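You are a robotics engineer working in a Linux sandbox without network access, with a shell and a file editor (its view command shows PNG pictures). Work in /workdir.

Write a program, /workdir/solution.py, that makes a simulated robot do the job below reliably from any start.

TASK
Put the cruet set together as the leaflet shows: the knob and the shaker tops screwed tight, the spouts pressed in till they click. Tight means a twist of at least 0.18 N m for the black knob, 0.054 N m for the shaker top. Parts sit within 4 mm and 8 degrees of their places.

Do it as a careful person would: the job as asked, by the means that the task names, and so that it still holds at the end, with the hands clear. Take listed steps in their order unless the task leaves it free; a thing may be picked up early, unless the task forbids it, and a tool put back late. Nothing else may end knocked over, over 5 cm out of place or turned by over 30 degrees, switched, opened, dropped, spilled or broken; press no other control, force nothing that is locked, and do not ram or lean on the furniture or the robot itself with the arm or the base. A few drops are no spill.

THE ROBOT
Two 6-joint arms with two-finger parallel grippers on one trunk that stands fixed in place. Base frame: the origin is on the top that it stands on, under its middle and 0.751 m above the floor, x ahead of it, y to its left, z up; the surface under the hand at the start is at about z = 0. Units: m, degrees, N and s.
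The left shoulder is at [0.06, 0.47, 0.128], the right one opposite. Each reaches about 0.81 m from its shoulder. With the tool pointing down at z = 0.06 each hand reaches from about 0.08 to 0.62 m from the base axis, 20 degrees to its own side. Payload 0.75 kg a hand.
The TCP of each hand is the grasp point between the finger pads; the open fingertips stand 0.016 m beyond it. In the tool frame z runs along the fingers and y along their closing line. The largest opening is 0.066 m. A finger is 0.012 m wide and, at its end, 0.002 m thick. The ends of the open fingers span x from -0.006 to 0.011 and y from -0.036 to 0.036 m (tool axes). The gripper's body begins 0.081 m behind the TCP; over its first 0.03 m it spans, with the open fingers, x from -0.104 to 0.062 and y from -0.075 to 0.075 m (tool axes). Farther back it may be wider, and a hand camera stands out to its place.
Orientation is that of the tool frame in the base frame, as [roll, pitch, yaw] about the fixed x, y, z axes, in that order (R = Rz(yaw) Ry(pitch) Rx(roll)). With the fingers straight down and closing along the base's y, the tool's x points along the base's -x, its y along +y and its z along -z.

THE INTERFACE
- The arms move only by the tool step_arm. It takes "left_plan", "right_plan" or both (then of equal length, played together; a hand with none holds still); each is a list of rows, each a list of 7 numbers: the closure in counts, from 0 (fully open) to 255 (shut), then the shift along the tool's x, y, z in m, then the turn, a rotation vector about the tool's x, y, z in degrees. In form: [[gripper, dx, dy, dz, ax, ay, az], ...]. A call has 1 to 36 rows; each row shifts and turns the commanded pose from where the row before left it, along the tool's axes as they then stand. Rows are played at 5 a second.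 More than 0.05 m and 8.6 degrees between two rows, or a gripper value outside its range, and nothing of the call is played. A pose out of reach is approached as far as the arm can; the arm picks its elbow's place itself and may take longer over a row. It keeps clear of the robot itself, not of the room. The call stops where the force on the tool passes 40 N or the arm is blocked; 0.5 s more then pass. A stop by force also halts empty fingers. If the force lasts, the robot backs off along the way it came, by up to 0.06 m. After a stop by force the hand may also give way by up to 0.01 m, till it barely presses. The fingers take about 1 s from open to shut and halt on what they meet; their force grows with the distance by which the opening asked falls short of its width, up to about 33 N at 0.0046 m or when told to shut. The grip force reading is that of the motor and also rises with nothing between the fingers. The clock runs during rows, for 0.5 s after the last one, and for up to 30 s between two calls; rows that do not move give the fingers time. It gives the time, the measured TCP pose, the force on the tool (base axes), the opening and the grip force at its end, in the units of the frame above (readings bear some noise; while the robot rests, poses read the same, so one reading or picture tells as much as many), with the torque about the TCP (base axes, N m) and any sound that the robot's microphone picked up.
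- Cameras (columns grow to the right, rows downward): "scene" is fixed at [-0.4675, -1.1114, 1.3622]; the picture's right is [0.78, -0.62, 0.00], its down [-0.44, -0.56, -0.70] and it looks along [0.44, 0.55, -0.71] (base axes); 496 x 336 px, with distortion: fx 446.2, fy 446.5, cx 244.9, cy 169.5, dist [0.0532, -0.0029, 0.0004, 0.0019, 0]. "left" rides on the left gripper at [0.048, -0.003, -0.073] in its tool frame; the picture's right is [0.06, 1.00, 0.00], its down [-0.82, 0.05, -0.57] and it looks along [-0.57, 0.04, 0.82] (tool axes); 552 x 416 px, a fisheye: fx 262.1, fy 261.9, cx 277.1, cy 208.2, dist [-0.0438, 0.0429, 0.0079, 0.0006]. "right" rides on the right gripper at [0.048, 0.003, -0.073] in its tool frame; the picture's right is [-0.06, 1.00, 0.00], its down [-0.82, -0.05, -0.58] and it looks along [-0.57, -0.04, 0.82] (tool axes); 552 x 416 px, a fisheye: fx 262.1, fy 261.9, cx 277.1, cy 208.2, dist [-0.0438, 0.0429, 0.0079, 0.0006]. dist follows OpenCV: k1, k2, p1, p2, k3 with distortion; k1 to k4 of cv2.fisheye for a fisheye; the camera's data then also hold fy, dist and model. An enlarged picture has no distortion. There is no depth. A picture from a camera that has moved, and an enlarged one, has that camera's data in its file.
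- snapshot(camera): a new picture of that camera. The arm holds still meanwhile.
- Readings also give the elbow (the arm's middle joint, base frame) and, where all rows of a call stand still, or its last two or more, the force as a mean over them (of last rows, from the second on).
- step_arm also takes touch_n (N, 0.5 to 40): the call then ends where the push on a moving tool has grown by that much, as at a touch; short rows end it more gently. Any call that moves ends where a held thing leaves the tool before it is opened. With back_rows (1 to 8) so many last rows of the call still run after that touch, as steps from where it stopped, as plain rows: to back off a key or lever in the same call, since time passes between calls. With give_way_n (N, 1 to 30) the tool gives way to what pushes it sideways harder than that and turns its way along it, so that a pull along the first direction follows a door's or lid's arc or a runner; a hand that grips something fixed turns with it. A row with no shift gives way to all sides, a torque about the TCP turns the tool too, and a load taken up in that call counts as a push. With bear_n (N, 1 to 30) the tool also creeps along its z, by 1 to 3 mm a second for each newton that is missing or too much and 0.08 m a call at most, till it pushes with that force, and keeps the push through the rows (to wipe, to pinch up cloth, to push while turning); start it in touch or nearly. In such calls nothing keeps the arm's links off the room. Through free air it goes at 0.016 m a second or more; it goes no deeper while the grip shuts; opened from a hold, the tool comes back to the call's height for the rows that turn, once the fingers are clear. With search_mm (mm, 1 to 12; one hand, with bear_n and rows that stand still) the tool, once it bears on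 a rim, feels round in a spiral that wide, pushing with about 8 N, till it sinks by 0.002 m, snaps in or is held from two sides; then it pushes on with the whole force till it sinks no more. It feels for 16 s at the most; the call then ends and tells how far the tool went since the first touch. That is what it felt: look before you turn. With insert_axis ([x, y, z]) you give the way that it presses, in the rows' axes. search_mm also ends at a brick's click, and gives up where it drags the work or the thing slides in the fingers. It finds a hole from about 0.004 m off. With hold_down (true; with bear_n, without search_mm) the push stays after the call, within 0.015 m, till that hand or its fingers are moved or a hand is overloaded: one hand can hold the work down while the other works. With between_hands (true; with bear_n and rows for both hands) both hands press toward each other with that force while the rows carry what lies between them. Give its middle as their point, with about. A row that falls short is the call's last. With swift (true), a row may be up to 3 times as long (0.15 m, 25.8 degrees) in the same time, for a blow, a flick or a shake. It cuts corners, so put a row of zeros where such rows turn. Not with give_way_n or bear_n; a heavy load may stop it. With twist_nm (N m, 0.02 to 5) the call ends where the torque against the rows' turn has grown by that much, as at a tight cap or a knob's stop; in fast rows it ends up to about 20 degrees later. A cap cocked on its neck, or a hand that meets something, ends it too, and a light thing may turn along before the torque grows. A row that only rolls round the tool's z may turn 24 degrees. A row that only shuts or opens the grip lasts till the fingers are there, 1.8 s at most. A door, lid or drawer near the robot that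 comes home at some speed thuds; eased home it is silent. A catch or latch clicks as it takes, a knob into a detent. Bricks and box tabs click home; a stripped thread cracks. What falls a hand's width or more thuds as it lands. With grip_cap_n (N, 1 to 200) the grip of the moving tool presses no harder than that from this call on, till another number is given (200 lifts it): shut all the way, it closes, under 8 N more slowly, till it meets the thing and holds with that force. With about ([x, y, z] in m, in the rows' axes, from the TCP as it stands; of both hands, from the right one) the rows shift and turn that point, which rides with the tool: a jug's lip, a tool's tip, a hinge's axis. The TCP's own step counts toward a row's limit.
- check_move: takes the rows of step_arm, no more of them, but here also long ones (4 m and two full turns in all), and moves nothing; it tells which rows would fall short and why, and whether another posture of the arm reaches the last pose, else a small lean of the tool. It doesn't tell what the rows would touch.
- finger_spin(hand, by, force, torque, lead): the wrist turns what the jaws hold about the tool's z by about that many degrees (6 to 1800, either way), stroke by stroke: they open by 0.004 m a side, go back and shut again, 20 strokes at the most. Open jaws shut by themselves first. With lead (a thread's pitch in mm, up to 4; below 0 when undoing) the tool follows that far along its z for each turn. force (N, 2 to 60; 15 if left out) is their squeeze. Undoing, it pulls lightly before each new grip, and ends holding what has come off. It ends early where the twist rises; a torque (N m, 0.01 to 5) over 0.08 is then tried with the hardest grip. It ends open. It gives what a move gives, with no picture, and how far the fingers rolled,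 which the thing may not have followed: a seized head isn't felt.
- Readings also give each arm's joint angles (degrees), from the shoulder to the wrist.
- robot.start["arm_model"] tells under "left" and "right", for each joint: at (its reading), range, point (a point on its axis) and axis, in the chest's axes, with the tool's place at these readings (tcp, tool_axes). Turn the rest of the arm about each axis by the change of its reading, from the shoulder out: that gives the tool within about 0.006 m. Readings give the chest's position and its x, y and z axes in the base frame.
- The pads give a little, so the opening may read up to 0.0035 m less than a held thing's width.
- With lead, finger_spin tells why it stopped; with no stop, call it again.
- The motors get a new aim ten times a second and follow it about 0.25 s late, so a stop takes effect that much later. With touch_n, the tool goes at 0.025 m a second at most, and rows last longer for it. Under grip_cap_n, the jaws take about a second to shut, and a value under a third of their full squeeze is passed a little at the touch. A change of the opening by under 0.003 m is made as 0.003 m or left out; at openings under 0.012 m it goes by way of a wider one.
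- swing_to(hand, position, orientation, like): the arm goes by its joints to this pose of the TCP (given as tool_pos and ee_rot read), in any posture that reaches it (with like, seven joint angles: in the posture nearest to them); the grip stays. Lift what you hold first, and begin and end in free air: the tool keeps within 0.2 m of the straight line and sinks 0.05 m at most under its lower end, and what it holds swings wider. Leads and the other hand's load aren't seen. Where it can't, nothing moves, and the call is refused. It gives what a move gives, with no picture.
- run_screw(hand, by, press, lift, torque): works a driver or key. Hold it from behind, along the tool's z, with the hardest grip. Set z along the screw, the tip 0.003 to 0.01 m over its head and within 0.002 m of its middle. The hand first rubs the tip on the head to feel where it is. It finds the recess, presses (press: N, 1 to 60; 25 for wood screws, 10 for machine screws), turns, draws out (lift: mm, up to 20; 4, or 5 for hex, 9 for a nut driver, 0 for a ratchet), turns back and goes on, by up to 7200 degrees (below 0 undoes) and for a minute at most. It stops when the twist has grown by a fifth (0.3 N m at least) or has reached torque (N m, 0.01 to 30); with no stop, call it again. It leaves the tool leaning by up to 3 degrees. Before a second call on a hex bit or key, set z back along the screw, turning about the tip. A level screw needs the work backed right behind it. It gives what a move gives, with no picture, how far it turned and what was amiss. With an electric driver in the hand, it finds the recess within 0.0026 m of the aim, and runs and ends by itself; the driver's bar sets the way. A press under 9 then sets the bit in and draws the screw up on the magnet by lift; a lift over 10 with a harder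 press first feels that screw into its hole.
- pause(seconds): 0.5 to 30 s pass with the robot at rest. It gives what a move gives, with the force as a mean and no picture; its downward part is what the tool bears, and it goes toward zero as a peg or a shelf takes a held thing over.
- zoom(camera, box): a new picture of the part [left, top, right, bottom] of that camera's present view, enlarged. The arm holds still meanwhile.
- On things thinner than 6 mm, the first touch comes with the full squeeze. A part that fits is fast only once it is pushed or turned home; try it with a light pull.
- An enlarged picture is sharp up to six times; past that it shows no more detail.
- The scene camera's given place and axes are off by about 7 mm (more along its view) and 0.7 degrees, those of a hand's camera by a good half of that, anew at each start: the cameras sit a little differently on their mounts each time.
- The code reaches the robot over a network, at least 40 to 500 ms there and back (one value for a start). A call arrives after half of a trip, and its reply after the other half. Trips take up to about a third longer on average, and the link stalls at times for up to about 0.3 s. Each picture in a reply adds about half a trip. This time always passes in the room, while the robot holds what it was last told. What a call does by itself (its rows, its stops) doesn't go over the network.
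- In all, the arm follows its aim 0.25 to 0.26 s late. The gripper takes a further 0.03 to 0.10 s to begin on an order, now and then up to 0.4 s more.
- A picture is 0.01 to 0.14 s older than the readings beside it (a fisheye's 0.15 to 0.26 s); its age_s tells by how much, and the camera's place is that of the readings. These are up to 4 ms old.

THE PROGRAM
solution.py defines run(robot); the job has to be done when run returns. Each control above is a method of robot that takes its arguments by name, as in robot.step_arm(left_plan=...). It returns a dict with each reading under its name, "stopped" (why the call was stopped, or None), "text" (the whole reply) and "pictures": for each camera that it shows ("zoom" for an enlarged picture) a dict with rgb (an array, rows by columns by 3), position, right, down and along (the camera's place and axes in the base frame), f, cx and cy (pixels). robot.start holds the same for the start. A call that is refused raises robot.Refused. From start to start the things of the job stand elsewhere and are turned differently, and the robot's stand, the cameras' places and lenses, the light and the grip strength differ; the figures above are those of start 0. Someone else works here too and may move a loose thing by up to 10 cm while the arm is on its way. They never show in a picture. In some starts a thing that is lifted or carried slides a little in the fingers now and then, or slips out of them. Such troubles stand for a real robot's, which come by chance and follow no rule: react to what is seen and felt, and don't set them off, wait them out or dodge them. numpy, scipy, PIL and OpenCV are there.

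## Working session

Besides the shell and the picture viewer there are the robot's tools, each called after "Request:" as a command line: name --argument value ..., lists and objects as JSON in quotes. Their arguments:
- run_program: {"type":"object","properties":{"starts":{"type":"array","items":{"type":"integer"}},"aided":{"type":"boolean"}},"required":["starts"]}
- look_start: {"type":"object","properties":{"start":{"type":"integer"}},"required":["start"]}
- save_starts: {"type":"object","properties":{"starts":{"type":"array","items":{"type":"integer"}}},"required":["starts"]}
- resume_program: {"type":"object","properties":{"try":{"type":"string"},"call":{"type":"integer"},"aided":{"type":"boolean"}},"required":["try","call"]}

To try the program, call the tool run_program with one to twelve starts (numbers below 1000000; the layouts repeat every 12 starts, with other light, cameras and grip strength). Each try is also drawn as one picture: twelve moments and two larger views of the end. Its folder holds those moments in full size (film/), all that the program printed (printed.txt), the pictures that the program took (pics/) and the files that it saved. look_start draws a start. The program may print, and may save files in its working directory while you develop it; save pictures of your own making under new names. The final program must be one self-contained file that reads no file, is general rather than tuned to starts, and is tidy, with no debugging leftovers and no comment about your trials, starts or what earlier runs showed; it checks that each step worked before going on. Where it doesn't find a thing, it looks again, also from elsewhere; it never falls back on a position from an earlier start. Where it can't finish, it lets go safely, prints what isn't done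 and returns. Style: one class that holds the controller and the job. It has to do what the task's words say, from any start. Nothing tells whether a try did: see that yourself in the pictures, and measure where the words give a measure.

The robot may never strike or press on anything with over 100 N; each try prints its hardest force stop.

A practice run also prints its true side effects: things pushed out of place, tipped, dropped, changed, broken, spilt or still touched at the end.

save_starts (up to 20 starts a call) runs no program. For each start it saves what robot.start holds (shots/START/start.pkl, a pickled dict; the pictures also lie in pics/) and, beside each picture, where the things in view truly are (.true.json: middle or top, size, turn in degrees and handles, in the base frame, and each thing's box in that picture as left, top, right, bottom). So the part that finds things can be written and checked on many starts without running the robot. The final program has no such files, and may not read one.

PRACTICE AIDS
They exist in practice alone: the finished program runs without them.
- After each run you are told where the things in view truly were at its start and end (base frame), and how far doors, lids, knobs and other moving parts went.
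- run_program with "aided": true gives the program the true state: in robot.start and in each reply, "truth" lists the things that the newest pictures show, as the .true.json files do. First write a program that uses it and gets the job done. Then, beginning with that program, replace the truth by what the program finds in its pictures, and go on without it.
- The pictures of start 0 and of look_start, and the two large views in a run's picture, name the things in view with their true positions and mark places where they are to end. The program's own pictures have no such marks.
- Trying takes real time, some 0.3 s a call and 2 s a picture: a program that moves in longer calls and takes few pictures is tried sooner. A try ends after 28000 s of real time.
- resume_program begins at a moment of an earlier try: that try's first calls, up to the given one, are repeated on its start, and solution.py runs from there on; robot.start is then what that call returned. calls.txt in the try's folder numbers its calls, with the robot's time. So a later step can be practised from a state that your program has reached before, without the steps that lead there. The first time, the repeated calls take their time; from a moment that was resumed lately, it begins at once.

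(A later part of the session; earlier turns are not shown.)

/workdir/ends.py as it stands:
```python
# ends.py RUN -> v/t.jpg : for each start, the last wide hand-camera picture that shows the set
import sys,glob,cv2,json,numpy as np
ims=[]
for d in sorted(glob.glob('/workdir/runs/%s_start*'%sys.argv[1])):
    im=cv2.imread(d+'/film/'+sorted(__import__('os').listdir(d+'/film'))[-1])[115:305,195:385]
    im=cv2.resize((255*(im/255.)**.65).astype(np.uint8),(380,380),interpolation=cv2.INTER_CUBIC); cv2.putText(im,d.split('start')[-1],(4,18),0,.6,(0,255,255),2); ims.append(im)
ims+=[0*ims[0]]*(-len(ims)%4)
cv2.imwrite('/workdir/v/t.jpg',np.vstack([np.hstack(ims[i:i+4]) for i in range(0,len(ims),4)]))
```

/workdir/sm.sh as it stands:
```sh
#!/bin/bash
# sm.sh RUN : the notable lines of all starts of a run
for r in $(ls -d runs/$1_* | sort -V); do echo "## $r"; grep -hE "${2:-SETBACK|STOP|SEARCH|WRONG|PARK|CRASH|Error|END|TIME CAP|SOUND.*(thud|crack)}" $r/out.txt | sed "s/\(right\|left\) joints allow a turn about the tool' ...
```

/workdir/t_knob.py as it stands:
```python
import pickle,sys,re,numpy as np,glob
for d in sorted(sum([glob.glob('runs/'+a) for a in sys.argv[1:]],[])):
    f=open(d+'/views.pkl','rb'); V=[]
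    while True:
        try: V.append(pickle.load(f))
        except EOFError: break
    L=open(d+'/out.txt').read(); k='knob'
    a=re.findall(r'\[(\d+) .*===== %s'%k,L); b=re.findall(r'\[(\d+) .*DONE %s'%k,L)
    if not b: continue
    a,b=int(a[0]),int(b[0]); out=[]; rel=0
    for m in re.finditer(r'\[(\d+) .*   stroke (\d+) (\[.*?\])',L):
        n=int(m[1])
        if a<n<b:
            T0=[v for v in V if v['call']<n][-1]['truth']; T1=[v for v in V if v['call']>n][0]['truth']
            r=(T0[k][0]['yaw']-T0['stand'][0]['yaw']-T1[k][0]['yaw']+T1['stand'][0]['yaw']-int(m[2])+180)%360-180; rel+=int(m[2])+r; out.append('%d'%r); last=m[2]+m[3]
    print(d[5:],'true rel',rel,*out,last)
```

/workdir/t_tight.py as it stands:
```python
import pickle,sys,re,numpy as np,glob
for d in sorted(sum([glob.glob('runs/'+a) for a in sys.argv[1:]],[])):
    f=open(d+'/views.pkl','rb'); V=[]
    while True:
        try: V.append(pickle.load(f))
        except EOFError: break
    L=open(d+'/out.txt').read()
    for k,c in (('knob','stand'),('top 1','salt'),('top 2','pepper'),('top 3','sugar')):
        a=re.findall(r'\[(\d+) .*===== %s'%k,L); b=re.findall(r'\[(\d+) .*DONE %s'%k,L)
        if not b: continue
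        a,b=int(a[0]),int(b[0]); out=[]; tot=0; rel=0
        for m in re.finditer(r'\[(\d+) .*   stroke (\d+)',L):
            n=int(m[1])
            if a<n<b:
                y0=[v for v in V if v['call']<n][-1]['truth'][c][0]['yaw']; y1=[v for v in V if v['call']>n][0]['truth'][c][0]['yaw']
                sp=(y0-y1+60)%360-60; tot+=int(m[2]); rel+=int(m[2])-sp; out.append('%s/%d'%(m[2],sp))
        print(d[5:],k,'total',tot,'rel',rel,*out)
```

```bash
cd /workdir && ls && wc -l src/*.py && ./sm.sh 060 'SETBACK|CREEP|STOP|CRASH' 170 14
```

```text
__pycache__
cal1.py
cam.py
conv.py
dev.py
dev2.py
devlib.py
dry.py
dry2.py
dumplog.py
e1.py
e2.py
e3.py
e4.py
e5.py
e6.py
e7.py
ed.py
ends.py
f.sh
final_v1.py
fitq.py
kin.py
lagfit.py
lib.py
lint.py
lo.sh
mk.sh
mkres.py
mksv.py
mont.py
mt.py
pics
rect.py
runs
sfm.py
shots
sm.sh
solution.py
src
src_bak1
src_bak2
src_bak3
src_bak4
src_bak5
src_bak6
src_bak7
src_bak8
src_old
st_insp.py
start0
sv
t1.py
t_105.py
t_a.py
t_att.py
t_b.py
t_balls.py
t_c.py
t_cal.py
t_cal2.py
t_cal3.py
t_cal4.py
t_cg.py
t_cg2.py
t_col.py
t_dim.py
t_dip.py
t_dry.py
t_dry1.py
t_fit.py
t_fit2.py
t_flip.py
t_g.py
t_inv.py
t_inv0.py
t_k.py
t_knob.py
t_l.py
t_lin.py
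t_m.py
t_map.py
t_map2.py
t_map3.py
t_o2.py
t_opt.py
t_opt2.py
t_ortho.py
t_plan.py
t_prof.py
t_r.py
t_s2.py
t_self.py
t_shots.py
t_sp.py
t_st.py
t_st2.py
t_stat.py
t_stat2.py
t_survey.py
t_tight.py
t_top.py
t_tr.py
t_v.py
t_votes.py
t_x.py
tr.py
v
x1.py
x2.py
x3.py
x4.py
x5.py
xf.py
xl.py
xp.py
xr.py
xt.py
   197 src/a_head.py
   120 src/a_world.py
   346 src/a_x_shapes.py
   459 src/b_motion.py
   144 src/c_calib.py
   249 src/c_vision.py
   244 src/c_where.py
    75 src/d_survey.py
   118 src/e_grasp.py
   453 src/f_handle.py
   117 src/g_screw.py
   219 src/h_job.py
     4 src/z_run.py
  2745 total
## runs/060_start84
[492 1054s c144] STOP step_arm move_straight lift_out stopped in row 5 (right hand): the held thing left the tool; the commanded pose is now the measured one |  stopped i
[492 1054s c144] SETBACK the right arm was stopped: stopped in row 5 (right hand): the held thing left the tool; the commanded pose is now the measured one @ fit_part>put
## runs/060_start86
[127 302s c67] SETBACK the rack does not sit in its place @ fit_part
## runs/060_start87
[514 1064s c125] STOP step_arm drive try_travel stopped in row 9 (right hand): the held thing left the tool; the commanded pose is now the measured one |  heard: thud sto
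[514 1064s c125] SETBACK the right arm was stopped: stopped in row 9 (right hand): the held thing left the tool; the commanded pose is now the measured one @ fit_part>put
## runs/060_start88
[545 1274s c164] STOP step_arm drive try_travel stopped in row 14 (right hand): the held thing left the tool; the commanded pose is now the measured one |  stopped in row
[545 1274s c164] SETBACK the right arm was stopped: stopped in row 14 (right hand): the held thing left the tool; the commanded pose is now the measured one @ fit_part>pu
## runs/060_start89
[117 298s c82] STOP step_arm drive try_travel stopped in row 8 (right hand): the held thing left the tool; the commanded pose is now the measured one |  heard: thud stopp
[117 298s c82] SETBACK the right arm was stopped: stopped in row 8 (right hand): the held thing left the tool; the commanded pose is now the measured one @ place_stand>se
[473 1022s c135]   CREEP right go_and_see inspect room -1.46 ends [22.1 30. ]
[516 1126s c151] STOP step_arm move_straight steer None | right hand out of reach, approached as far as the arm can: row 3 (row 3: the arm would meet the robot's body; sh
[516 1126s c151] SETBACK the right arm was stopped: None @ fit_part>put_in>fetch>pick>pick>reach_for>steer>steer>move_straight>follow
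[1190 2468s c220] SETBACK the lid does not go into its place @ fit_part>put_in>feed
## runs/060_start90
[510 1339s c178]   CREEP right try_travel carry room 1.00 ends [24.1 11. ]
## runs/060_start91
## runs/060_start92
[808 1859s c222] STOP step_arm drive try_travel stopped in row 11 (left hand): the held thing left the tool; the commanded pose is now the measured one |  stopped in row 
[808 1859s c222] SETBACK the left arm was stopped: stopped in row 11 (left hand): the held thing left the tool; the commanded pose is now the measured one @ fit_part>put_
[948 2236s c288] SETBACK the top 1 is nowhere to be seen @ fit_part>find_part>locate
## runs/060_start94
[387 844s c121]   CREEP right try_travel carry room 1.00 ends [20.5  4.2]
## runs/060_start95
[461 995s c157] SETBACK the oil does not sit well in the fingers @ fit_part>put_in>line_up>carry>check_grip>check_grip
[490 1066s c161] SETBACK the oil does not go into its place @ fit_part>put_in>feed
[511 1107s c165] SETBACK the oil cannot be seen over its place @ fit_part>put_in>line_up>sight_in
[1302 2693s c262] STOP step_arm move_straight lift_out stopped in row 5 (right hand): the held thing left the tool; the commanded pose is now the measured one |  stopped 
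[1302 2693s c262] SETBACK the right arm was stopped: stopped in row 5 (right hand): the held thing left the tool; the commanded pose is now the measured one @ fit_part>pu
## runs/060_start105
[570 1178s c137] STOP step_arm move_straight lift_out stopped in row 5 (right hand): the held thing left the tool; the commanded pose is now the measured one |  stopped i
[570 1178s c137] SETBACK the right arm was stopped: stopped in row 5 (right hand): the held thing left the tool; the commanded pose is now the measured one @ fit_part>put
[619 1278s c149] STOP step_arm drive try_travel stopped in row 5 (right hand): the held thing left the tool; the commanded pose is now the measured one |  stopped in row 
[619 1278s c149] SETBACK the right arm was stopped: stopped in row 5 (right hand): the held thing left the tool; the commanded pose is now the measured one @ fit_part>put
[759 1570s c178] SETBACK the top 1 cannot be seen over its place @ fit_part>put_in>line_up>sight_in
[873 1800s c187] STOP step_arm move_straight steer None | left hand out of reach, approached as far as the arm can: row 2 (row 2: the arm would meet the robot's body; sho
[873 1800s c187] SETBACK the left arm was stopped: None @ fit_part>put_in>fetch>pick>pick>reach_for>steer>steer>move_straight>follow
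[1259 2600s c227]   CREEP right try_travel carry room 1.28 ends [ -0.5 -26.6]
[1261 2612s c228]   CREEP right try_travel carry room 1.00 ends [-0.5 23.4]
## runs/060_start109
[142 350s c80] SETBACK the rack does not go into its place @ fit_part>put_in>feed
[426 956s c114] STOP step_arm move_straight steer stopped in row 4 (right hand): the force on the tool passed its limit at 47 N (the readings are from after the stop); th
[426 956s c114] SETBACK the right arm was stopped: stopped in row 4 (right hand): the force on the tool passed its limit at 47 N (the readings are from after the stop); t
```

```bash
cd /workdir && cp -r src src_bak9 && cat src/*.py > solution.py; rm -f resume.txt; python3 lint.py solution.py; wc solution.py; diff final_v1.py solution.py
```

```text
unused top ['run', '_']
Setback unused methods []
CruetAssembler unused methods ['__init__']
attrs never read []
long lines []
  2745  18596 156687 solution.py
659c659
< ATTEMPTS = 6
---
> ATTEMPTS = 8
953,954c953,957
<     def route_choices(self, arm, start, goal, plain):
<         """Corners of ways between two postures: first plain ones over the top, then random ones; level ones for a wide load."""
---
>     def route_choices(self, arm, start, goal, manner):
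>         """Corners of ways between two postures: plain ones over the top, random ones, or ones that creep out and in.
> 
>         A wide load is kept level.
>         """
956c959,963
<             yield from self.level_routes(arm, start, goal, plain)
---
>             yield from self.level_routes(arm, start, goal, manner == "plain")
>             return
>         if manner == "creeping":
>             first, last = self.way_out(arm, start), self.way_out(arm, goal)[::-1]
>             yield from (first[:-1] + corners + last[1:] for corners in self.route_choices(arm, first[-1], last[0], "plain"))
958,959c965,967
<         for up, down in sorted(itertools.product((0, 0.05, 0.11, 0.19), repeat=2), key=sum) * plain:
<             yield [start, self.shifted(arm, start, up * UP), self.shifted(arm, goal, down * UP), goal]
---
>         if manner == "plain":
>             for up, down in sorted(itertools.product((0, 0.05, 0.11, 0.19), repeat=2), key=sum):
>                 yield [start, self.shifted(arm, start, up * UP), self.shifted(arm, goal, down * UP), goal]
968c976,988
<     def find_route(self, arm, goal, margin, plain=True):
---
>     def way_out(self, arm, q):
>         """Postures that lead from a narrow place into the open, each by the short step that gains the most room."""
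>         way, balls, solids = [q], self.moving_balls(arm), self.obstacles(arm)
>         while len(way) < 16 and self.clearance(arm, way[-1], balls, solids) < 0.027:
>             position, frame = forward(arm, way[-1])
>             steps, turns = 0.012 * unit(self.random.normal(UP / 2, 1, (150, 3))), self.random.normal(0, DEG, (150, 3))
>             options = np.clip(inverse(arm, position + steps, turn(turns) @ frame)[0], JOINT_LOW, JOINT_HIGH)
>             gaps = self.clearance(arm, np.array([(way[-1] + options) / 2, options]), balls, solids)
>             gain = gaps.sum(0) + 0.6 * forward(arm, options)[0][:, 2] - (abs(options - way[-1]).max(1) > 15 * DEG)
>             way.append(options[gain.argmax()])
>         return way
> 
>     def find_route(self, arm, goal, margin, manner="plain"):
973c993
<         for corners in self.route_choices(arm, start, goal, plain):
---
>         for corners in self.route_choices(arm, start, goal, manner):
1012c1032
<         for plain in (True, False, False):
---
>         for manner in ("plain", "random", "random", "creeping", "creeping"):
1014c1034
<                 route = self.find_route(arm, goal, margin, plain)
---
>                 route = self.find_route(arm, goal, margin, manner)
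1017c1037
<                     route, gap = self.find_route(arm, goal, margin, plain), 0
---
>                     route, gap = self.find_route(arm, goal, margin, manner), 0
1098,1099c1118,1119
<         for plain, goal in zip([True] * 12 + [False] * 2 + [True] * 12, goals):
<             if self.find_route(arm, goal, 0.02, plain).room > 0.5 * plain and self.try_travel(arm, goal, 0.02):
---
>         for manner, goal in zip(["plain"] * 12 + ["random", "random", "creeping"] + ["plain"] * 12, goals):
>             if self.find_route(arm, goal, 0.02, manner).room > 0.5 * (manner == "plain") and self.try_travel(arm, goal, 0.02):
2514a2535,2538
>     def starts_afresh(self):
>         """Every third attempt at a step begins with empty hands."""
>         return self.setbacks % 3 == 0
> 
2524c2548
<         self.empty_hands(None if self.setbacks == 3 else stand)
---
>         self.empty_hands(None if self.starts_afresh() else stand)
2629c2653
<         self.empty_hands(None if self.setbacks == 3 and shape_of(name).turned else self.things.get(name))
---
>         self.empty_hands(None if self.starts_afresh() and shape_of(name).turned else self.things.get(name))
```

```bash
cd /workdir && python3 t_tight.py '060_start*'; python3 t_knob.py '060_start*'; python3 ends.py 060
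```

```text
060_start105 knob total 2196 rel 2192.0 125/0 325/0 325/-1 325/0 325/0 325/1 325/2 121/2
060_start105 top 1 total 1035 rel 751.0 15/1 165/8 165/4 165/0 150/2 165/86 165/148 45/35
060_start105 top 2 total 1025 rel 740.0 140/4 140/0 140/2 140/2 140/-1 140/111 140/127 45/40
060_start105 top 3 total 1015 rel 738.0 70/1 140/18 140/3 140/9 140/3 140/19 140/128 105/96
060_start109 knob total 2180 rel 2178.0 55/0 325/-1 325/-1 325/-1 325/2 325/-1 325/1 175/3
060_start109 top 1 total 1035 rel 746.0 165/4 165/6 165/2 165/1 165/91 165/150 45/35
060_start109 top 2 total 1025 rel 743.0 140/4 140/2 140/4 140/1 140/-1 140/101 140/126 45/45
060_start109 top 3 total 1015 rel 725.0 145/6 145/1 145/1 145/3 145/5 145/132 145/142
060_start84 knob total 2180 rel 2171.0 160/0 325/0 325/0 325/0 325/0 325/7 315/1 80/1
060_start84 top 1 total 1040 rel 714.0 175/2 175/7 175/4 175/5 175/141 165/167
060_start84 top 2 total 1025 rel 740.0 140/5 140/6 140/3 140/0 140/2 140/100 140/124 45/45
060_start84 top 3 total 1015 rel 735.0 100/2 140/3 140/7 140/4 140/3 140/56 140/132 75/73
060_start86 knob total 2180 rel 2171.0 60/-1 325/0 325/0 325/3 325/0 325/4 325/2 170/1
060_start86 top 1 total 1035 rel 734.0 25/1 175/1 175/4 175/3 175/6 175/154 135/132
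060_start86 top 2 total 1025 rel 737.0 140/4 140/0 140/2 140/2 140/1 140/105 140/132 45/42
060_start86 top 3 total 1030 rel 728.0 115/5 145/1 145/4 145/11 145/1 145/91 145/144 45/45
060_start87 knob total 2180 rel 2179.0 60/0 325/0 325/0 325/0 325/0 325/1 325/0 170/0
060_start87 top 1 total 1030 rel 751.0 45/3 170/7 170/3 170/1 170/15 170/134 135/116
060_start87 top 2 total 1045 rel 744.0 145/2 145/0 145/1 145/2 145/5 145/135 145/127 30/29
060_start87 top 3 total 1010 rel 722.0 110/8 150/5 150/3 150/7 150/2 150/114 150/149
060_start88 knob total 2180 rel 2177.0 160/0 325/1 325/0 325/0 325/0 325/1 315/1 80/0
060_start88 top 1 total 1035 rel 757.0 20/8 165/3 165/3 165/5 145/2 165/71 165/150 45/36
060_start88 top 2 total 1025 rel 742.0 20/3 145/1 145/5 145/5 145/2 145/3 145/142 135/122
060_start88 top 3 total 1030 rel 737.0 115/9 145/8 145/7 145/4 145/0 145/91 145/132 45/42
060_start89 knob total 2172 rel 2172.0 155/0 325/0 325/-1 325/2 325/-1 325/0 320/0 72/0
060_start89 top 1 total 1035 rel 736.0 165/2 165/3 165/0 165/2 165/91 165/162 45/39
060_start89 top 2 total 1025 rel 732.0 15/3 140/6 140/2 140/8 140/1 140/1 140/111 140/136 30/25
060_start89 top 3 total 1070 rel 733.0 140/8 140/2 140/2 140/2 140/1 140/106 140/131 90/85
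060_start90 knob total 2188 rel 2184.0 20/0 325/0 325/2 325/0 325/1 325/1 325/0 218/0
060_start90 top 1 total 1020 rel 733.0 15/1 160/1 160/10 160/0 160/4 160/79 160/157 45/35
060_start90 top 2 total 1025 rel 749.0 80/15 145/5 145/1 145/2 145/-1 145/61 145/118 75/75
060_start90 top 3 total 1035 rel 738.0 150/3 150/6 150/2 150/4 150/17 150/141 135/124
060_start91 knob total 2172 rel 2170.0 50/0 195/0 195/1 195/0 195/0 195/0 195/0 195/0 195/0 195/1 195/0 172/0
060_start91 top 1 total 1035 rel 729.0 20/3 170/4 170/7 170/4 170/1 170/133 165/154
060_start91 top 2 total 1020 rel 747.0 15/3 145/1 145/1 145/-2 145/2 145/7 145/139 135/122
060_start91 top 3 total 1025 rel 745.0 85/4 145/0 145/13 145/3 140/3 145/46 145/141 75/70
060_start92 knob total 2180 rel 2179.0 70/0 325/0 325/0 325/0 325/0 325/0 325/0 160/1
060_start92 top 1 total 1020 rel 742.0 30/11 165/4 165/2 165/1 165/0 165/107 165/153
060_start92 top 2 total 1025 rel 748.0 140/2 140/0 140/1 140/5 140/1 140/101 140/123 45/44
060_start92 top 3 total 1030 rel 728.0 25/5 145/3 145/2 145/1 145/2 145/17 145/140 135/132
060_start94 knob total 2196 rel 2191.0 55/0 325/0 325/0 325/1 325/0 325/1 325/0 191/3
060_start94 top 1 total 1035 rel 740.0 45/1 165/0 165/2 165/9 165/0 165/134 165/149
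060_start94 top 2 total 1025 rel 738.0 140/5 140/2 140/2 140/4 140/0 140/101 140/128 45/45
060_start94 top 3 total 1025 rel 729.0 95/2 145/6 145/4 145/7 130/2 145/59 145/140 75/76
060_start95 knob total 2180 rel 2173.0 150/1 325/0 325/1 325/2 325/1 325/0 325/0 80/2
060_start95 top 1 total 1020 rel 730.0 15/10 155/9 155/6 155/0 155/4 155/38 155/151 75/72
060_start95 top 2 total 1015 rel 747.0 40/1 140/6 140/0 140/5 140/4 140/6 140/128 135/118
060_start95 top 3 total 1040 rel 716.0 85/11 145/3 145/11 145/5 140/4 145/65 145/139 90/86
060_start105 true rel 2167.0 0 0 -3 0 -3 -16 -2 -5 121[4, 3, 5, 0, 1, 9, 9, 22, 37]
060_start109 true rel 2172.0 0 1 1 1 -2 0 -2 -7 175[7, 3, 4, 8, 3, 6, 14, 19, 31, 50]
060_start84 true rel 2169.0 0 2 0 0 1 -8 -1 -5 80[-4, 0, 6, 4, 10, 27, 44]
060_start86 true rel 2172.0 2 -1 -3 4 -1 -3 -2 -4 170[5, 3, 3, 5, 1, 3, 10, 29, 42]
060_start87 true rel 2174.0 -1 0 0 -1 0 -1 0 -3 170[-1, 3, 6, 6, 5, 2, 13, 17, 30, 50]
060_start88 true rel 2170.0 1 -3 -1 -1 -1 -1 -2 -2 80[1, 8, 2, 1, 8, 24, 38]
060_start89 true rel 2170.0 0 0 2 -1 1 0 -1 -3 72[0, 8, 7, 8, 15, 26, 43]
060_start90 true rel 2174.0 1 -1 -2 -5 -1 -1 0 -5 218[2, 5, 4, 3, 5, 3, 4, 21, 30, 43]
060_start91 true rel 2170.0 0 0 0 0 0 0 0 1 1 -1 1 -4 172[-9, 0, -1, 4, 0, 3, 8, 23, 37]
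060_start92 true rel 2169.0 0 -1 -2 0 -1 -3 0 -4 160[3, 6, 4, 3, 6, 12, 23, 38]
060_start94 true rel 2186.0 -1 1 -1 -1 -1 -2 -1 -4 191[2, 9, -2, 4, 6, 2, 4, 10, 33, 46]
060_start95 true rel 2168.0 -2 -1 0 -3 -2 -1 0 -3 80[-1, 3, 4, 5, 9, 23, 36]
```

```bash
cd /workdir && cat src/g_screw.py src/h_job.py src/z_run.py; sed -n 1,40p src/a_head.py
```

```text
    # ------------------------------------------------------------------ screwing

    def stroke_room(self, part, grasp):
        """For a grasp turned clockwise in steps of 5 degrees: how far it can go on turning the part from there."""
        close = Record(**{**vars(grasp), "retreat": 0.002})
        ease, positions, frames = (row[0] for row in self.ease_at(grasp.arm, part, part, 0, [close], CLOCKWISE, RELEASE_PLAY))
        q = inverse(grasp.arm, positions, frames)[0]
        good = (np.minimum(ease, np.roll(ease, -1)) > 0.3) & (abs(np.roll(q, -1, 0) - q).max(1) < 25 * DEG)
        return np.array([np.argmin(np.r_[np.roll(good, -k), False]) for k in range(len(good))]) * 5 * DEG

    def plan_strokes(self, part):
        """The grasp, at the start of its stroke, that turns a part farthest."""
        plans, thread = [], THREADS[part.shape.name]
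        for arm, grasp in itertools.product(self.arms, grasp_options(part.shape)):
            if grasp.lean in thread.leans and thread.touch[0] < grasp.touch < thread.touch[1] and grasp.height > 0.006:
                grasp.arm = arm
                entry = self.ease_at(arm, part, part, 0, [grasp], CLOCKWISE, PICK_PLAY)[0][0]
                room = self.stroke_room(part, grasp) * np.isfinite(entry)
                grasp.stroke = room.max()
                grasp.merit = min(grasp.stroke, 300 * DEG) + 40 * min(grasp.touch, 0.012) + (grasp.lean == 0) + self.whim()
                plans += [spun(grasp, CLOCKWISE[room.argmax()])] * bool(grasp.stroke > 40 * DEG)
        if not plans:
            raise Setback("there is no room to turn the %s" % part.name)
        return max(plans, key=lambda grasp: grasp.merit)

    def begin_stroke(self, arm):
        position, frame = self.pose(arm)
        arm.held.engaged = True
        return Record(arm=arm, axis=arm.held.thing.position, position=position, frame=frame, angle=0.0)

    def end_stroke(self, stroke):
        """Let go of a turned part; the hand turns back first if it cannot leave from where it is."""
        try:
            self.release(stroke.arm)
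        except Setback:
            self.swing(stroke, 0.0)
            self.release(stroke.arm)

    def swing(self, stroke, angle, push=0.0, wobble=0.0):
        """Take the hand round the stroke's upright axis to a clockwise angle; returns the twist that the wrist then exerts."""
        arm, count = stroke.arm, int(abs(angle - stroke.angle) / (8 * DEG)) + 1 + 12 * bool(wobble)
        spins = turn_about(2, -np.linspace(stroke.angle, angle, count + 1)[1:])
        axes = stroke.axis + wobble * heading(np.arange(count) * np.pi / 3)
        path = inverse(arm, axes + spins @ (stroke.position - stroke.axis), spins @ stroke.frame)[0]
        self.follow(arm, path, free=not arm.held, push=push)
        stroke.angle = angle
        return -np.dot(self.reply[arm.name + "_ft_torque"], self.pose(arm)[1][:, 2])

    def wring(self, stroke, seat, push):
        """Rock and twist a part that binds in its seat while pushing it down, and turn it back without the push."""
        arm, part = stroke.arm, stroke.arm.held.thing
        way = np.clip(self.height_over(arm, seat), 0, 0.01) * UP
        deeper = Record(name=part.name, shape=part.shape, position=part.position - way, frame=part.frame)
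        room = self.stroke_room(deeper, self.present_grasp(arm))
        back = max(k for k in range(5) if room[-k] >= k * 5 * DEG) * 5 * DEG
        for move in ((-back,), (min(room[0], 40 * DEG - back), push, 2.5 * MM), (0.0,)):
            stroke.position[2] = self.pose(arm)[0][2]
            self.swing(stroke, *move)

    def tighten(self, stroke, due, limit, thread, idle):
        """Turn in short steps while pressing down, so that what is below resists; tells whether the twist is reached when due."""
        twists, step = [0.0] * thread.readings, thread.step / 2
        self.swing(stroke, stroke.angle, thread.push)
        while stroke.angle < limit - 4 * DEG:
            twists = twists[1:] + [self.swing(stroke, min(stroke.angle + step, limit), thread.push) - idle]
            step = thread.step / (2 if twists[-1] > 0.08 and stroke.angle >= due else 1)
            if np.mean(twists) >= thread.twist and stroke.angle >= due:
                print("The %s is tight at %.2f N m." % (stroke.arm.held.thing.name, np.mean(twists)))
                return True
        return False

    def start_thread(self, arm, seat):
        """Settle the held part on its thread and give it a first turn; returns the angle."""
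        part = arm.held.thing
        start = THREADS[part.shape.name].start
        for radius in SETTLING:
            self.circle(arm, seat, start - 2.5 * MM, radius)
            if self.height_over(arm, seat) < start + 0.6 * MM:
                break
        self.rest(arm.other)
        upright = Record(name=part.name, shape=part.shape, position=part.position, frame=seat.frame)
        stroke, angle = self.begin_stroke(arm), self.stroke_room(upright, self.present_grasp(arm))[0] - 5 * DEG
        if angle > 10 * DEG:
            self.swing(stroke, angle, LIGHT_PUSH)
            self.swing(stroke, angle)
        turned = stroke.angle
        self.end_stroke(stroke)
        return turned

    def screw_tight(self, part, to_go, doubt):
        """Turn a part on its thread stroke by stroke until it is tight; the angle to its seat is known within the doubt."""
        thread, turned, idle = THREADS[part.shape.name], 0.0, [0.0]
        part.frame = np.eye(3)
        grasp = self.plan_strokes(part)
        arm = grasp.arm
        self.rest(arm.other)
        self.reach_for(part, grasp, grasp.retreat, belief(2, 0.2))
        while True:
            self.grip(part, grasp, HARD_GRIP)
            stroke, free = self.begin_stroke(arm), np.clip(to_go - doubt - 60 * DEG - turned, 0, grasp.stroke)
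            for angle in np.linspace(0, free, int(np.ceil(free / (90 * DEG))) + 1)[1:]:
                idle.append(self.swing(stroke, angle, 0.4 * thread.push))
            due = to_go + doubt + thread.extra_turn - turned
            tight = free < grasp.stroke - 25 * DEG and self.tighten(stroke, due, grasp.stroke, thread, np.median(idle))
            turned += stroke.angle
            self.swing(stroke, stroke.angle)
            if tight or turned > to_go + doubt + 900 * DEG:
                break
            arm.held, part.position, part.frame = None, np.r_[stroke.axis[:2], part.position[2]], np.eye(3)
            self.set_opening(arm, grasp.width + 2 * RELEASE_PLAY)
            self.swing(stroke, 0.0)
            self.look_again(arm, part, belief(1.5, 0.1), 0.004)
            self.steer(arm, *self.grasp_pose(part, grasp), 1.5 * MM)
        self.end_stroke(stroke)
        if not tight:
            raise Setback("the %s does not get tight" % part.name)

    # ------------------------------------------------------------------ the job

    def work_place(self, stand):
        """The roomiest pose near the work place for the stand, and the loose things that are in the way there."""
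        poses = [Record(shape=stand.shape, position=WORK_PLACE + np.array([x, y, 0]) * MM, frame=np.eye(3))
                 for x, y in itertools.product(range(-10, 11, 5), range(-30, 31, 6))]
        around = self.scenery(["stand"])[1:]
        best = min(poses, key=lambda pose: max(self.overlap(pose, around), -0.012) + 0.1 * norm(pose.position - WORK_PLACE))
        solids = placed_solids(stand.shape.solids, best.position, best.frame)
        return best, [thing for thing in self.loose_things(stand) if self.overlap(thing, solids) > -0.006]

    def starts_afresh(self):
        """Every third attempt at a step begins with empty hands."""
        return self.setbacks % 3 == 0

    def empty_hands(self, apart_from=None):
        for arm in self.arms:
            if arm.held and arm.held.thing is not apart_from:
                self.park(arm)
                self.withdraw(arm)

    def place_stand(self):
        """Bring the stand to the work place, with its front toward the robot."""
        stand = self.things.get("stand")
        self.empty_hands(None if self.starts_afresh() else stand)
        if not self.holder_of(stand):
            stand = self.locate("stand")
            if self.at_work_place(stand):
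                return
        goal, in_the_way = self.work_place(stand)
        if not self.holder_of(stand):
            self.set_aside(in_the_way)
            self.set_aside(self.in_the_way(stand))
        arm = self.fetch(stand, goal, 0.02)
        self.set_down(arm, goal.position, goal.frame)
        if not self.at_work_place(self.locate("stand"), 1.5):
            raise Setback("the stand is not at the work place")

    @staticmethod
    def at_work_place(stand, slack=1):
        errors = np.r_[(stand.position - WORK_PLACE) / MM, turn_vector(stand.frame) / DEG]
        return np.all(abs(errors) < slack * np.array([17, 35, 10, 1, 1, 8]))

    def misfit(self, name, pose, slack=1):
        """How high a part stands over its seat, or infinity if it is not upright in it, within so many times the tolerance."""
        seat = self.seat_of(name)
        offset = (pose.position - seat.position) @ seat.frame
        upright = angle_between(pose.frame[:, 2], seat.frame[:, 2]) < slack * 8 * DEG and norm(offset[:2]) < slack * 0.004
        return offset[2] if upright else np.inf

    def is_started(self, part):
        """Whether a part is so far in its seat that it would take its carrier along if it were lifted."""
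        return part.shape.name in STARTED and STEPS[part.name].carrier in ("stand", *self.fitted) \
            and self.misfit(part.name, part, 2.5) < STARTED[part.shape.name]

    def is_put_in(self, part):
        """Whether a part was last known to stand in its seat, home or not."""
        return part and not self.holder_of(part) and (self.misfit(part.name, part, 2.5) < 0.012 or self.is_started(part))

    def fit_in_seat(self, part, seat, views):
        """The best fit of a part that stands in its seat at any height."""
        solids, heights = self.scenery([part.name]), np.arange(0, STARTED.get(part.shape.name, 0) + 0.008, 0.006)
        fits = [self.refine(Record(shape=part.shape, position=seat.position + height * UP, frame=seat.frame),
                            views, solids, 1.2 * MM, belief((1, 1, 4), 2), 0.004) for height in heights]
        return max(fits, key=lambda fit: fit.tally.sum(0) @ [1, -0.55, 0])

    def see_in_seat(self, part):
        """Measure from the side how high a part stands over its seat; infinity if it is not seen upright in it."""
        name, seat, views = part.name, self.seat_of(part.name), []
        camera = max(self.arms, key=lambda arm: norm(self.pose(arm)[0] - seat.position))
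        top = seat.position + (part.shape.height + np.clip(part.position[2] - seat.position[2], 0, seat.depth)) * UP
        mouth = seat.position + min(seat.depth, part.shape.height) * UP
        points, solids = np.linspace(mouth + 0.002 * UP, top + 0.002 * UP, 6), self.scenery([name, seat.carrier.name, "stand"])
        marks = [seat.carrier] * (name != "knob") + [self.things[other] for other in self.fitted[::-1]]
        for look in range(3):
            if look and not self.go_and_see(camera, points, self.from_a_new_side(views, top, 0.3), solids, 0.2):
                camera = camera.other
            elif self.unblocked(self.preview(camera, self.joints(camera)), points, solids).mean() > 0.8:
                pictures = [self.zoom(camera, (mouth + top) / 2, max(norm(top - mouth) / 2 + 0.015, part.shape.reach, 0.036))]
                views += next(filter(None, (self.register(pictures, mark) for mark in marks)), [])
            if views:
                fit = self.fit_in_seat(part, seat, views)
                height = self.misfit(name, fit)
                shown = fit.support + min(self.tint_share(fit, views, self.scenery([name])), 0.12) > 0.6
                if shown and height > -0.005 and (height < SEATED or len(views) > 1):
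                    if height < np.inf:
                        part.position, part.frame = seat.position + height * seat.frame[:, 2], seat.frame
                    return height
        return np.inf

    def find_part(self, name):
        """A part that is not yet fitted, and how high it stands over its seat if it has been put in already."""
        part = self.things.get(name)
        if self.holder_of(part):
            return part, np.inf
        if not part and self.setbacks:
            seat = self.seat_of(name)
            part = Record(name=name, shape=shape_of(name), position=seat.position, frame=seat.frame)
        if self.is_put_in(part) and (height := self.see_in_seat(part)) < np.inf:
            self.things[name] = part
            return part, height
        part = self.locate(name)
        height = self.misfit(name, part, 2.5 if self.is_started(part) else 1)
        if height == np.inf and self.set_aside(self.in_the_way(part)):
            part = self.locate(name)
        return part, height

    def put_in(self, part):
        """Fetch a part and lower it into its seat as far as it goes without force; returns that seat and the height over it."""
        kind, seat = part.shape.name, self.seat_of(part.name)
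        arm = self.fetch(part, seat, seat.depth + HOVER)
        seat = self.line_up(arm, part.name)
        if kind == "rack":
            self.feed(arm, seat, 2 * HOVER)
            self.square_up(arm, seat, 1.5 * HOVER)
        if kind in THREADS:
            self.feed(arm, seat, THREADS[kind].start)
        elif kind == "spout":
            self.feed(arm, seat, STARTED[kind] - 2 * MM, seat.depth - 1.2 * MM)
        elif kind == "liner":
            self.feed(arm, seat, STARTED[kind] - 5 * MM, seat.depth - 0.5 * MM)
        else:
            self.feed(arm, seat, 0, STARTED.get(kind, 0))
        return seat, self.height_over(arm, seat)

    def fit_part(self, name):
        """Put a part in its place, unless it is there already, make it fast and see that it sits there."""
        kind = shape_of(name).name
        home, thread = SNAPPED if kind == "spout" else SEATED, THREADS.get(kind)
        self.empty_hands(None if self.starts_afresh() and shape_of(name).turned else self.things.get(name))
        self.locate_set()
        seat, (part, height) = self.seat_of(name), self.find_part(name)
        if height > STARTED.get(kind, SEATED):
            seat, height = self.put_in(part)
        if thread and (arm := self.holder_of(part)):
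            self.screw_tight(part, thread.full_turn - self.start_thread(arm, seat), 0.0)
        elif thread:
            self.screw_tight(part, *np.array([max(height, 0), 2 * MM]) * thread.full_turn / thread.start)
        elif kind in STARTED and (height > home or kind == "spout") and self.press_in(part, seat):
            home = SEATED
        if arm := self.holder_of(part):
            self.release(arm)
        if kind == "knob":
            self.locate_set()
        if self.see_in_seat(part) > home:
            raise Setback("the %s does not sit in its place" % name)
        seat = self.seat_of(name)
        part.position, part.frame = seat.position, seat.frame
        self.fitted.append(name)

    def back_off(self, arm):
        """Draw an empty hand back along its fingers, if that gains room."""
        position, frame = self.pose(arm)
        path = self.straight_path(arm, position - 0.05 * frame[:, 2], frame, 0.008)
        gaps = self.clearance(arm, np.vstack([self.joints(arm), path]), self.moving_balls(arm), self.obstacles(arm))
        if gaps[-1] > gaps[0] + MM and gaps.min() > min(gaps[0], 0) - 2 * MM:
            self.follow(arm, path, free=False)

    def recover(self):
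        """After a setback: let go of what is not held well, and bring both hands up into free air."""
        self.call("pause", seconds=1)
        for arm in self.arms:
            if arm.closure == 255 and not self.has_load(arm):
                if arm.held:
                    arm.held.thing.position[2] = 0.01
                arm.held = None
                self.set_opening(arm, max(arm.opening + 2 * RELEASE_PLAY, arm.grasp.width))
        if all(arm.held for arm in self.arms):
            self.release(self.arms[0], STANDOFF)
        for arm in sorted(self.arms, key=lambda arm: bool(arm.held)):
            try:
                if arm.held and (arm.held.engaged or self.is_started(arm.held.thing)):
                    self.release(arm)
                elif arm.held:
                    self.lift_out(arm, 0)
                else:
                    self.back_off(arm)
                self.withdraw(arm)
            except Setback:
                continue

    def persist(self, task, *arguments):
        """Do a step, and try again from what is seen then if it goes wrong."""
        for attempt in range(ATTEMPTS):
            self.setbacks = attempt
            try:
                if attempt:
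                    self.recover()
                return task(*arguments)
            except Exception as setback:
                self.report(setback)
        raise Setback("too many setbacks")

    @staticmethod
    def report(setback):
        print("Setback:", setback)

    def clear_hands(self):
        self.recover()
        self.empty_hands()
        for arm in self.arms:
            self.rest(arm)

    def to_do(self):
        return [name for name in STEPS if name not in self.fitted]

    def assemble(self):
        try:
            self.persist(self.survey)
            self.persist(self.place_stand)
            for name in self.to_do():
                self.persist(self.fit_part, name)
        except Setback as setback:
            print("Giving up (%s). Not in place: %s." % (setback, ", ".join(self.to_do())))
        try:
            self.persist(self.clear_hands)
        except Setback:
            print("The hands could not be brought clear.")


def run(robot):
    CruetAssembler(robot).assemble()
"""Assemble the cruet set with two soft arms and their hand cameras."""
import itertools
from types import SimpleNamespace as Record

import cv2
import numpy as np
from scipy import ndimage
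from scipy.sparse import coo_matrix
from scipy.sparse.csgraph import connected_components
from scipy.spatial.distance import cdist
from scipy.spatial.transform import Rotation

MM = 1e-3
DEG = np.pi / 180
AHEAD, _, UP = np.eye(3)
HANDS = ("left", "right")

# Arm geometry. Joint angles are kept in the right arm's sign convention.
SIDE = {"left": 1.0, "right": -1.0}
JOINT_SIGNS = {"left": np.array([-1.0, 1, 1, -1, 1, -1]), "right": np.ones(6)}
NOMINAL = {hand: Record(shoulder=np.array([0.06, 0.47 * SIDE[hand], 0.1279]), tilt=np.eye(3)) for hand in HANDS}
UPPER_ARM = np.array([0.05955, 0.0, 0.3])
FOREARM = 0.3
HAND_LENGTH = 0.1997
JOINT_LOW = np.array([-150, -95, 27, -140, 14, -166]) * DEG
JOINT_HIGH = np.array([150, 66, 168, 140, 120, 166]) * DEG
FULL_OPENING = 0.066
FINGERTIP = 0.016
PAD_CENTRE = 0.003
CAMERA_PLACE = {"left": np.array([48.41, -2.72, -74.25]) * MM, "right": np.array([47.67, 2.52, -72.42]) * MM}
CAMERA_TURN = {"left": np.array([-28.08, -26.42, 83.62]) * DEG, "right": np.array([-26.9, -28.51, 90.19]) * DEG}

# Usual size of an arm's errors: joint offsets, shift and turn of its camera, shift and tilt of its base.
ERROR_SIZES = np.r_[np.array([1.0, 0.5, 0.5, 2.5, 1.8, 2.5]) * DEG, np.array([6, 3, 6]) * MM, [0.23 * DEG] * 3,
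                    np.array([3, 1.5, 2]) * MM, np.array([0.15, 0.6]) * DEG]

# Servo model: stiffness (N m/rad), dry friction (as an angle) and its growth with load.
STIFFNESS = np.array([43.0, 265.0, 238.0, 50.0, 150.0, 10.4])
FRICTION = np.array([0.19, 0.32, 0.35, 0.19, 0.21, 0.17]) * DEG
LOAD_FRICTION = np.array([0.0, 0.32, 0.08, 0.0, 0.0, 0.0])
```

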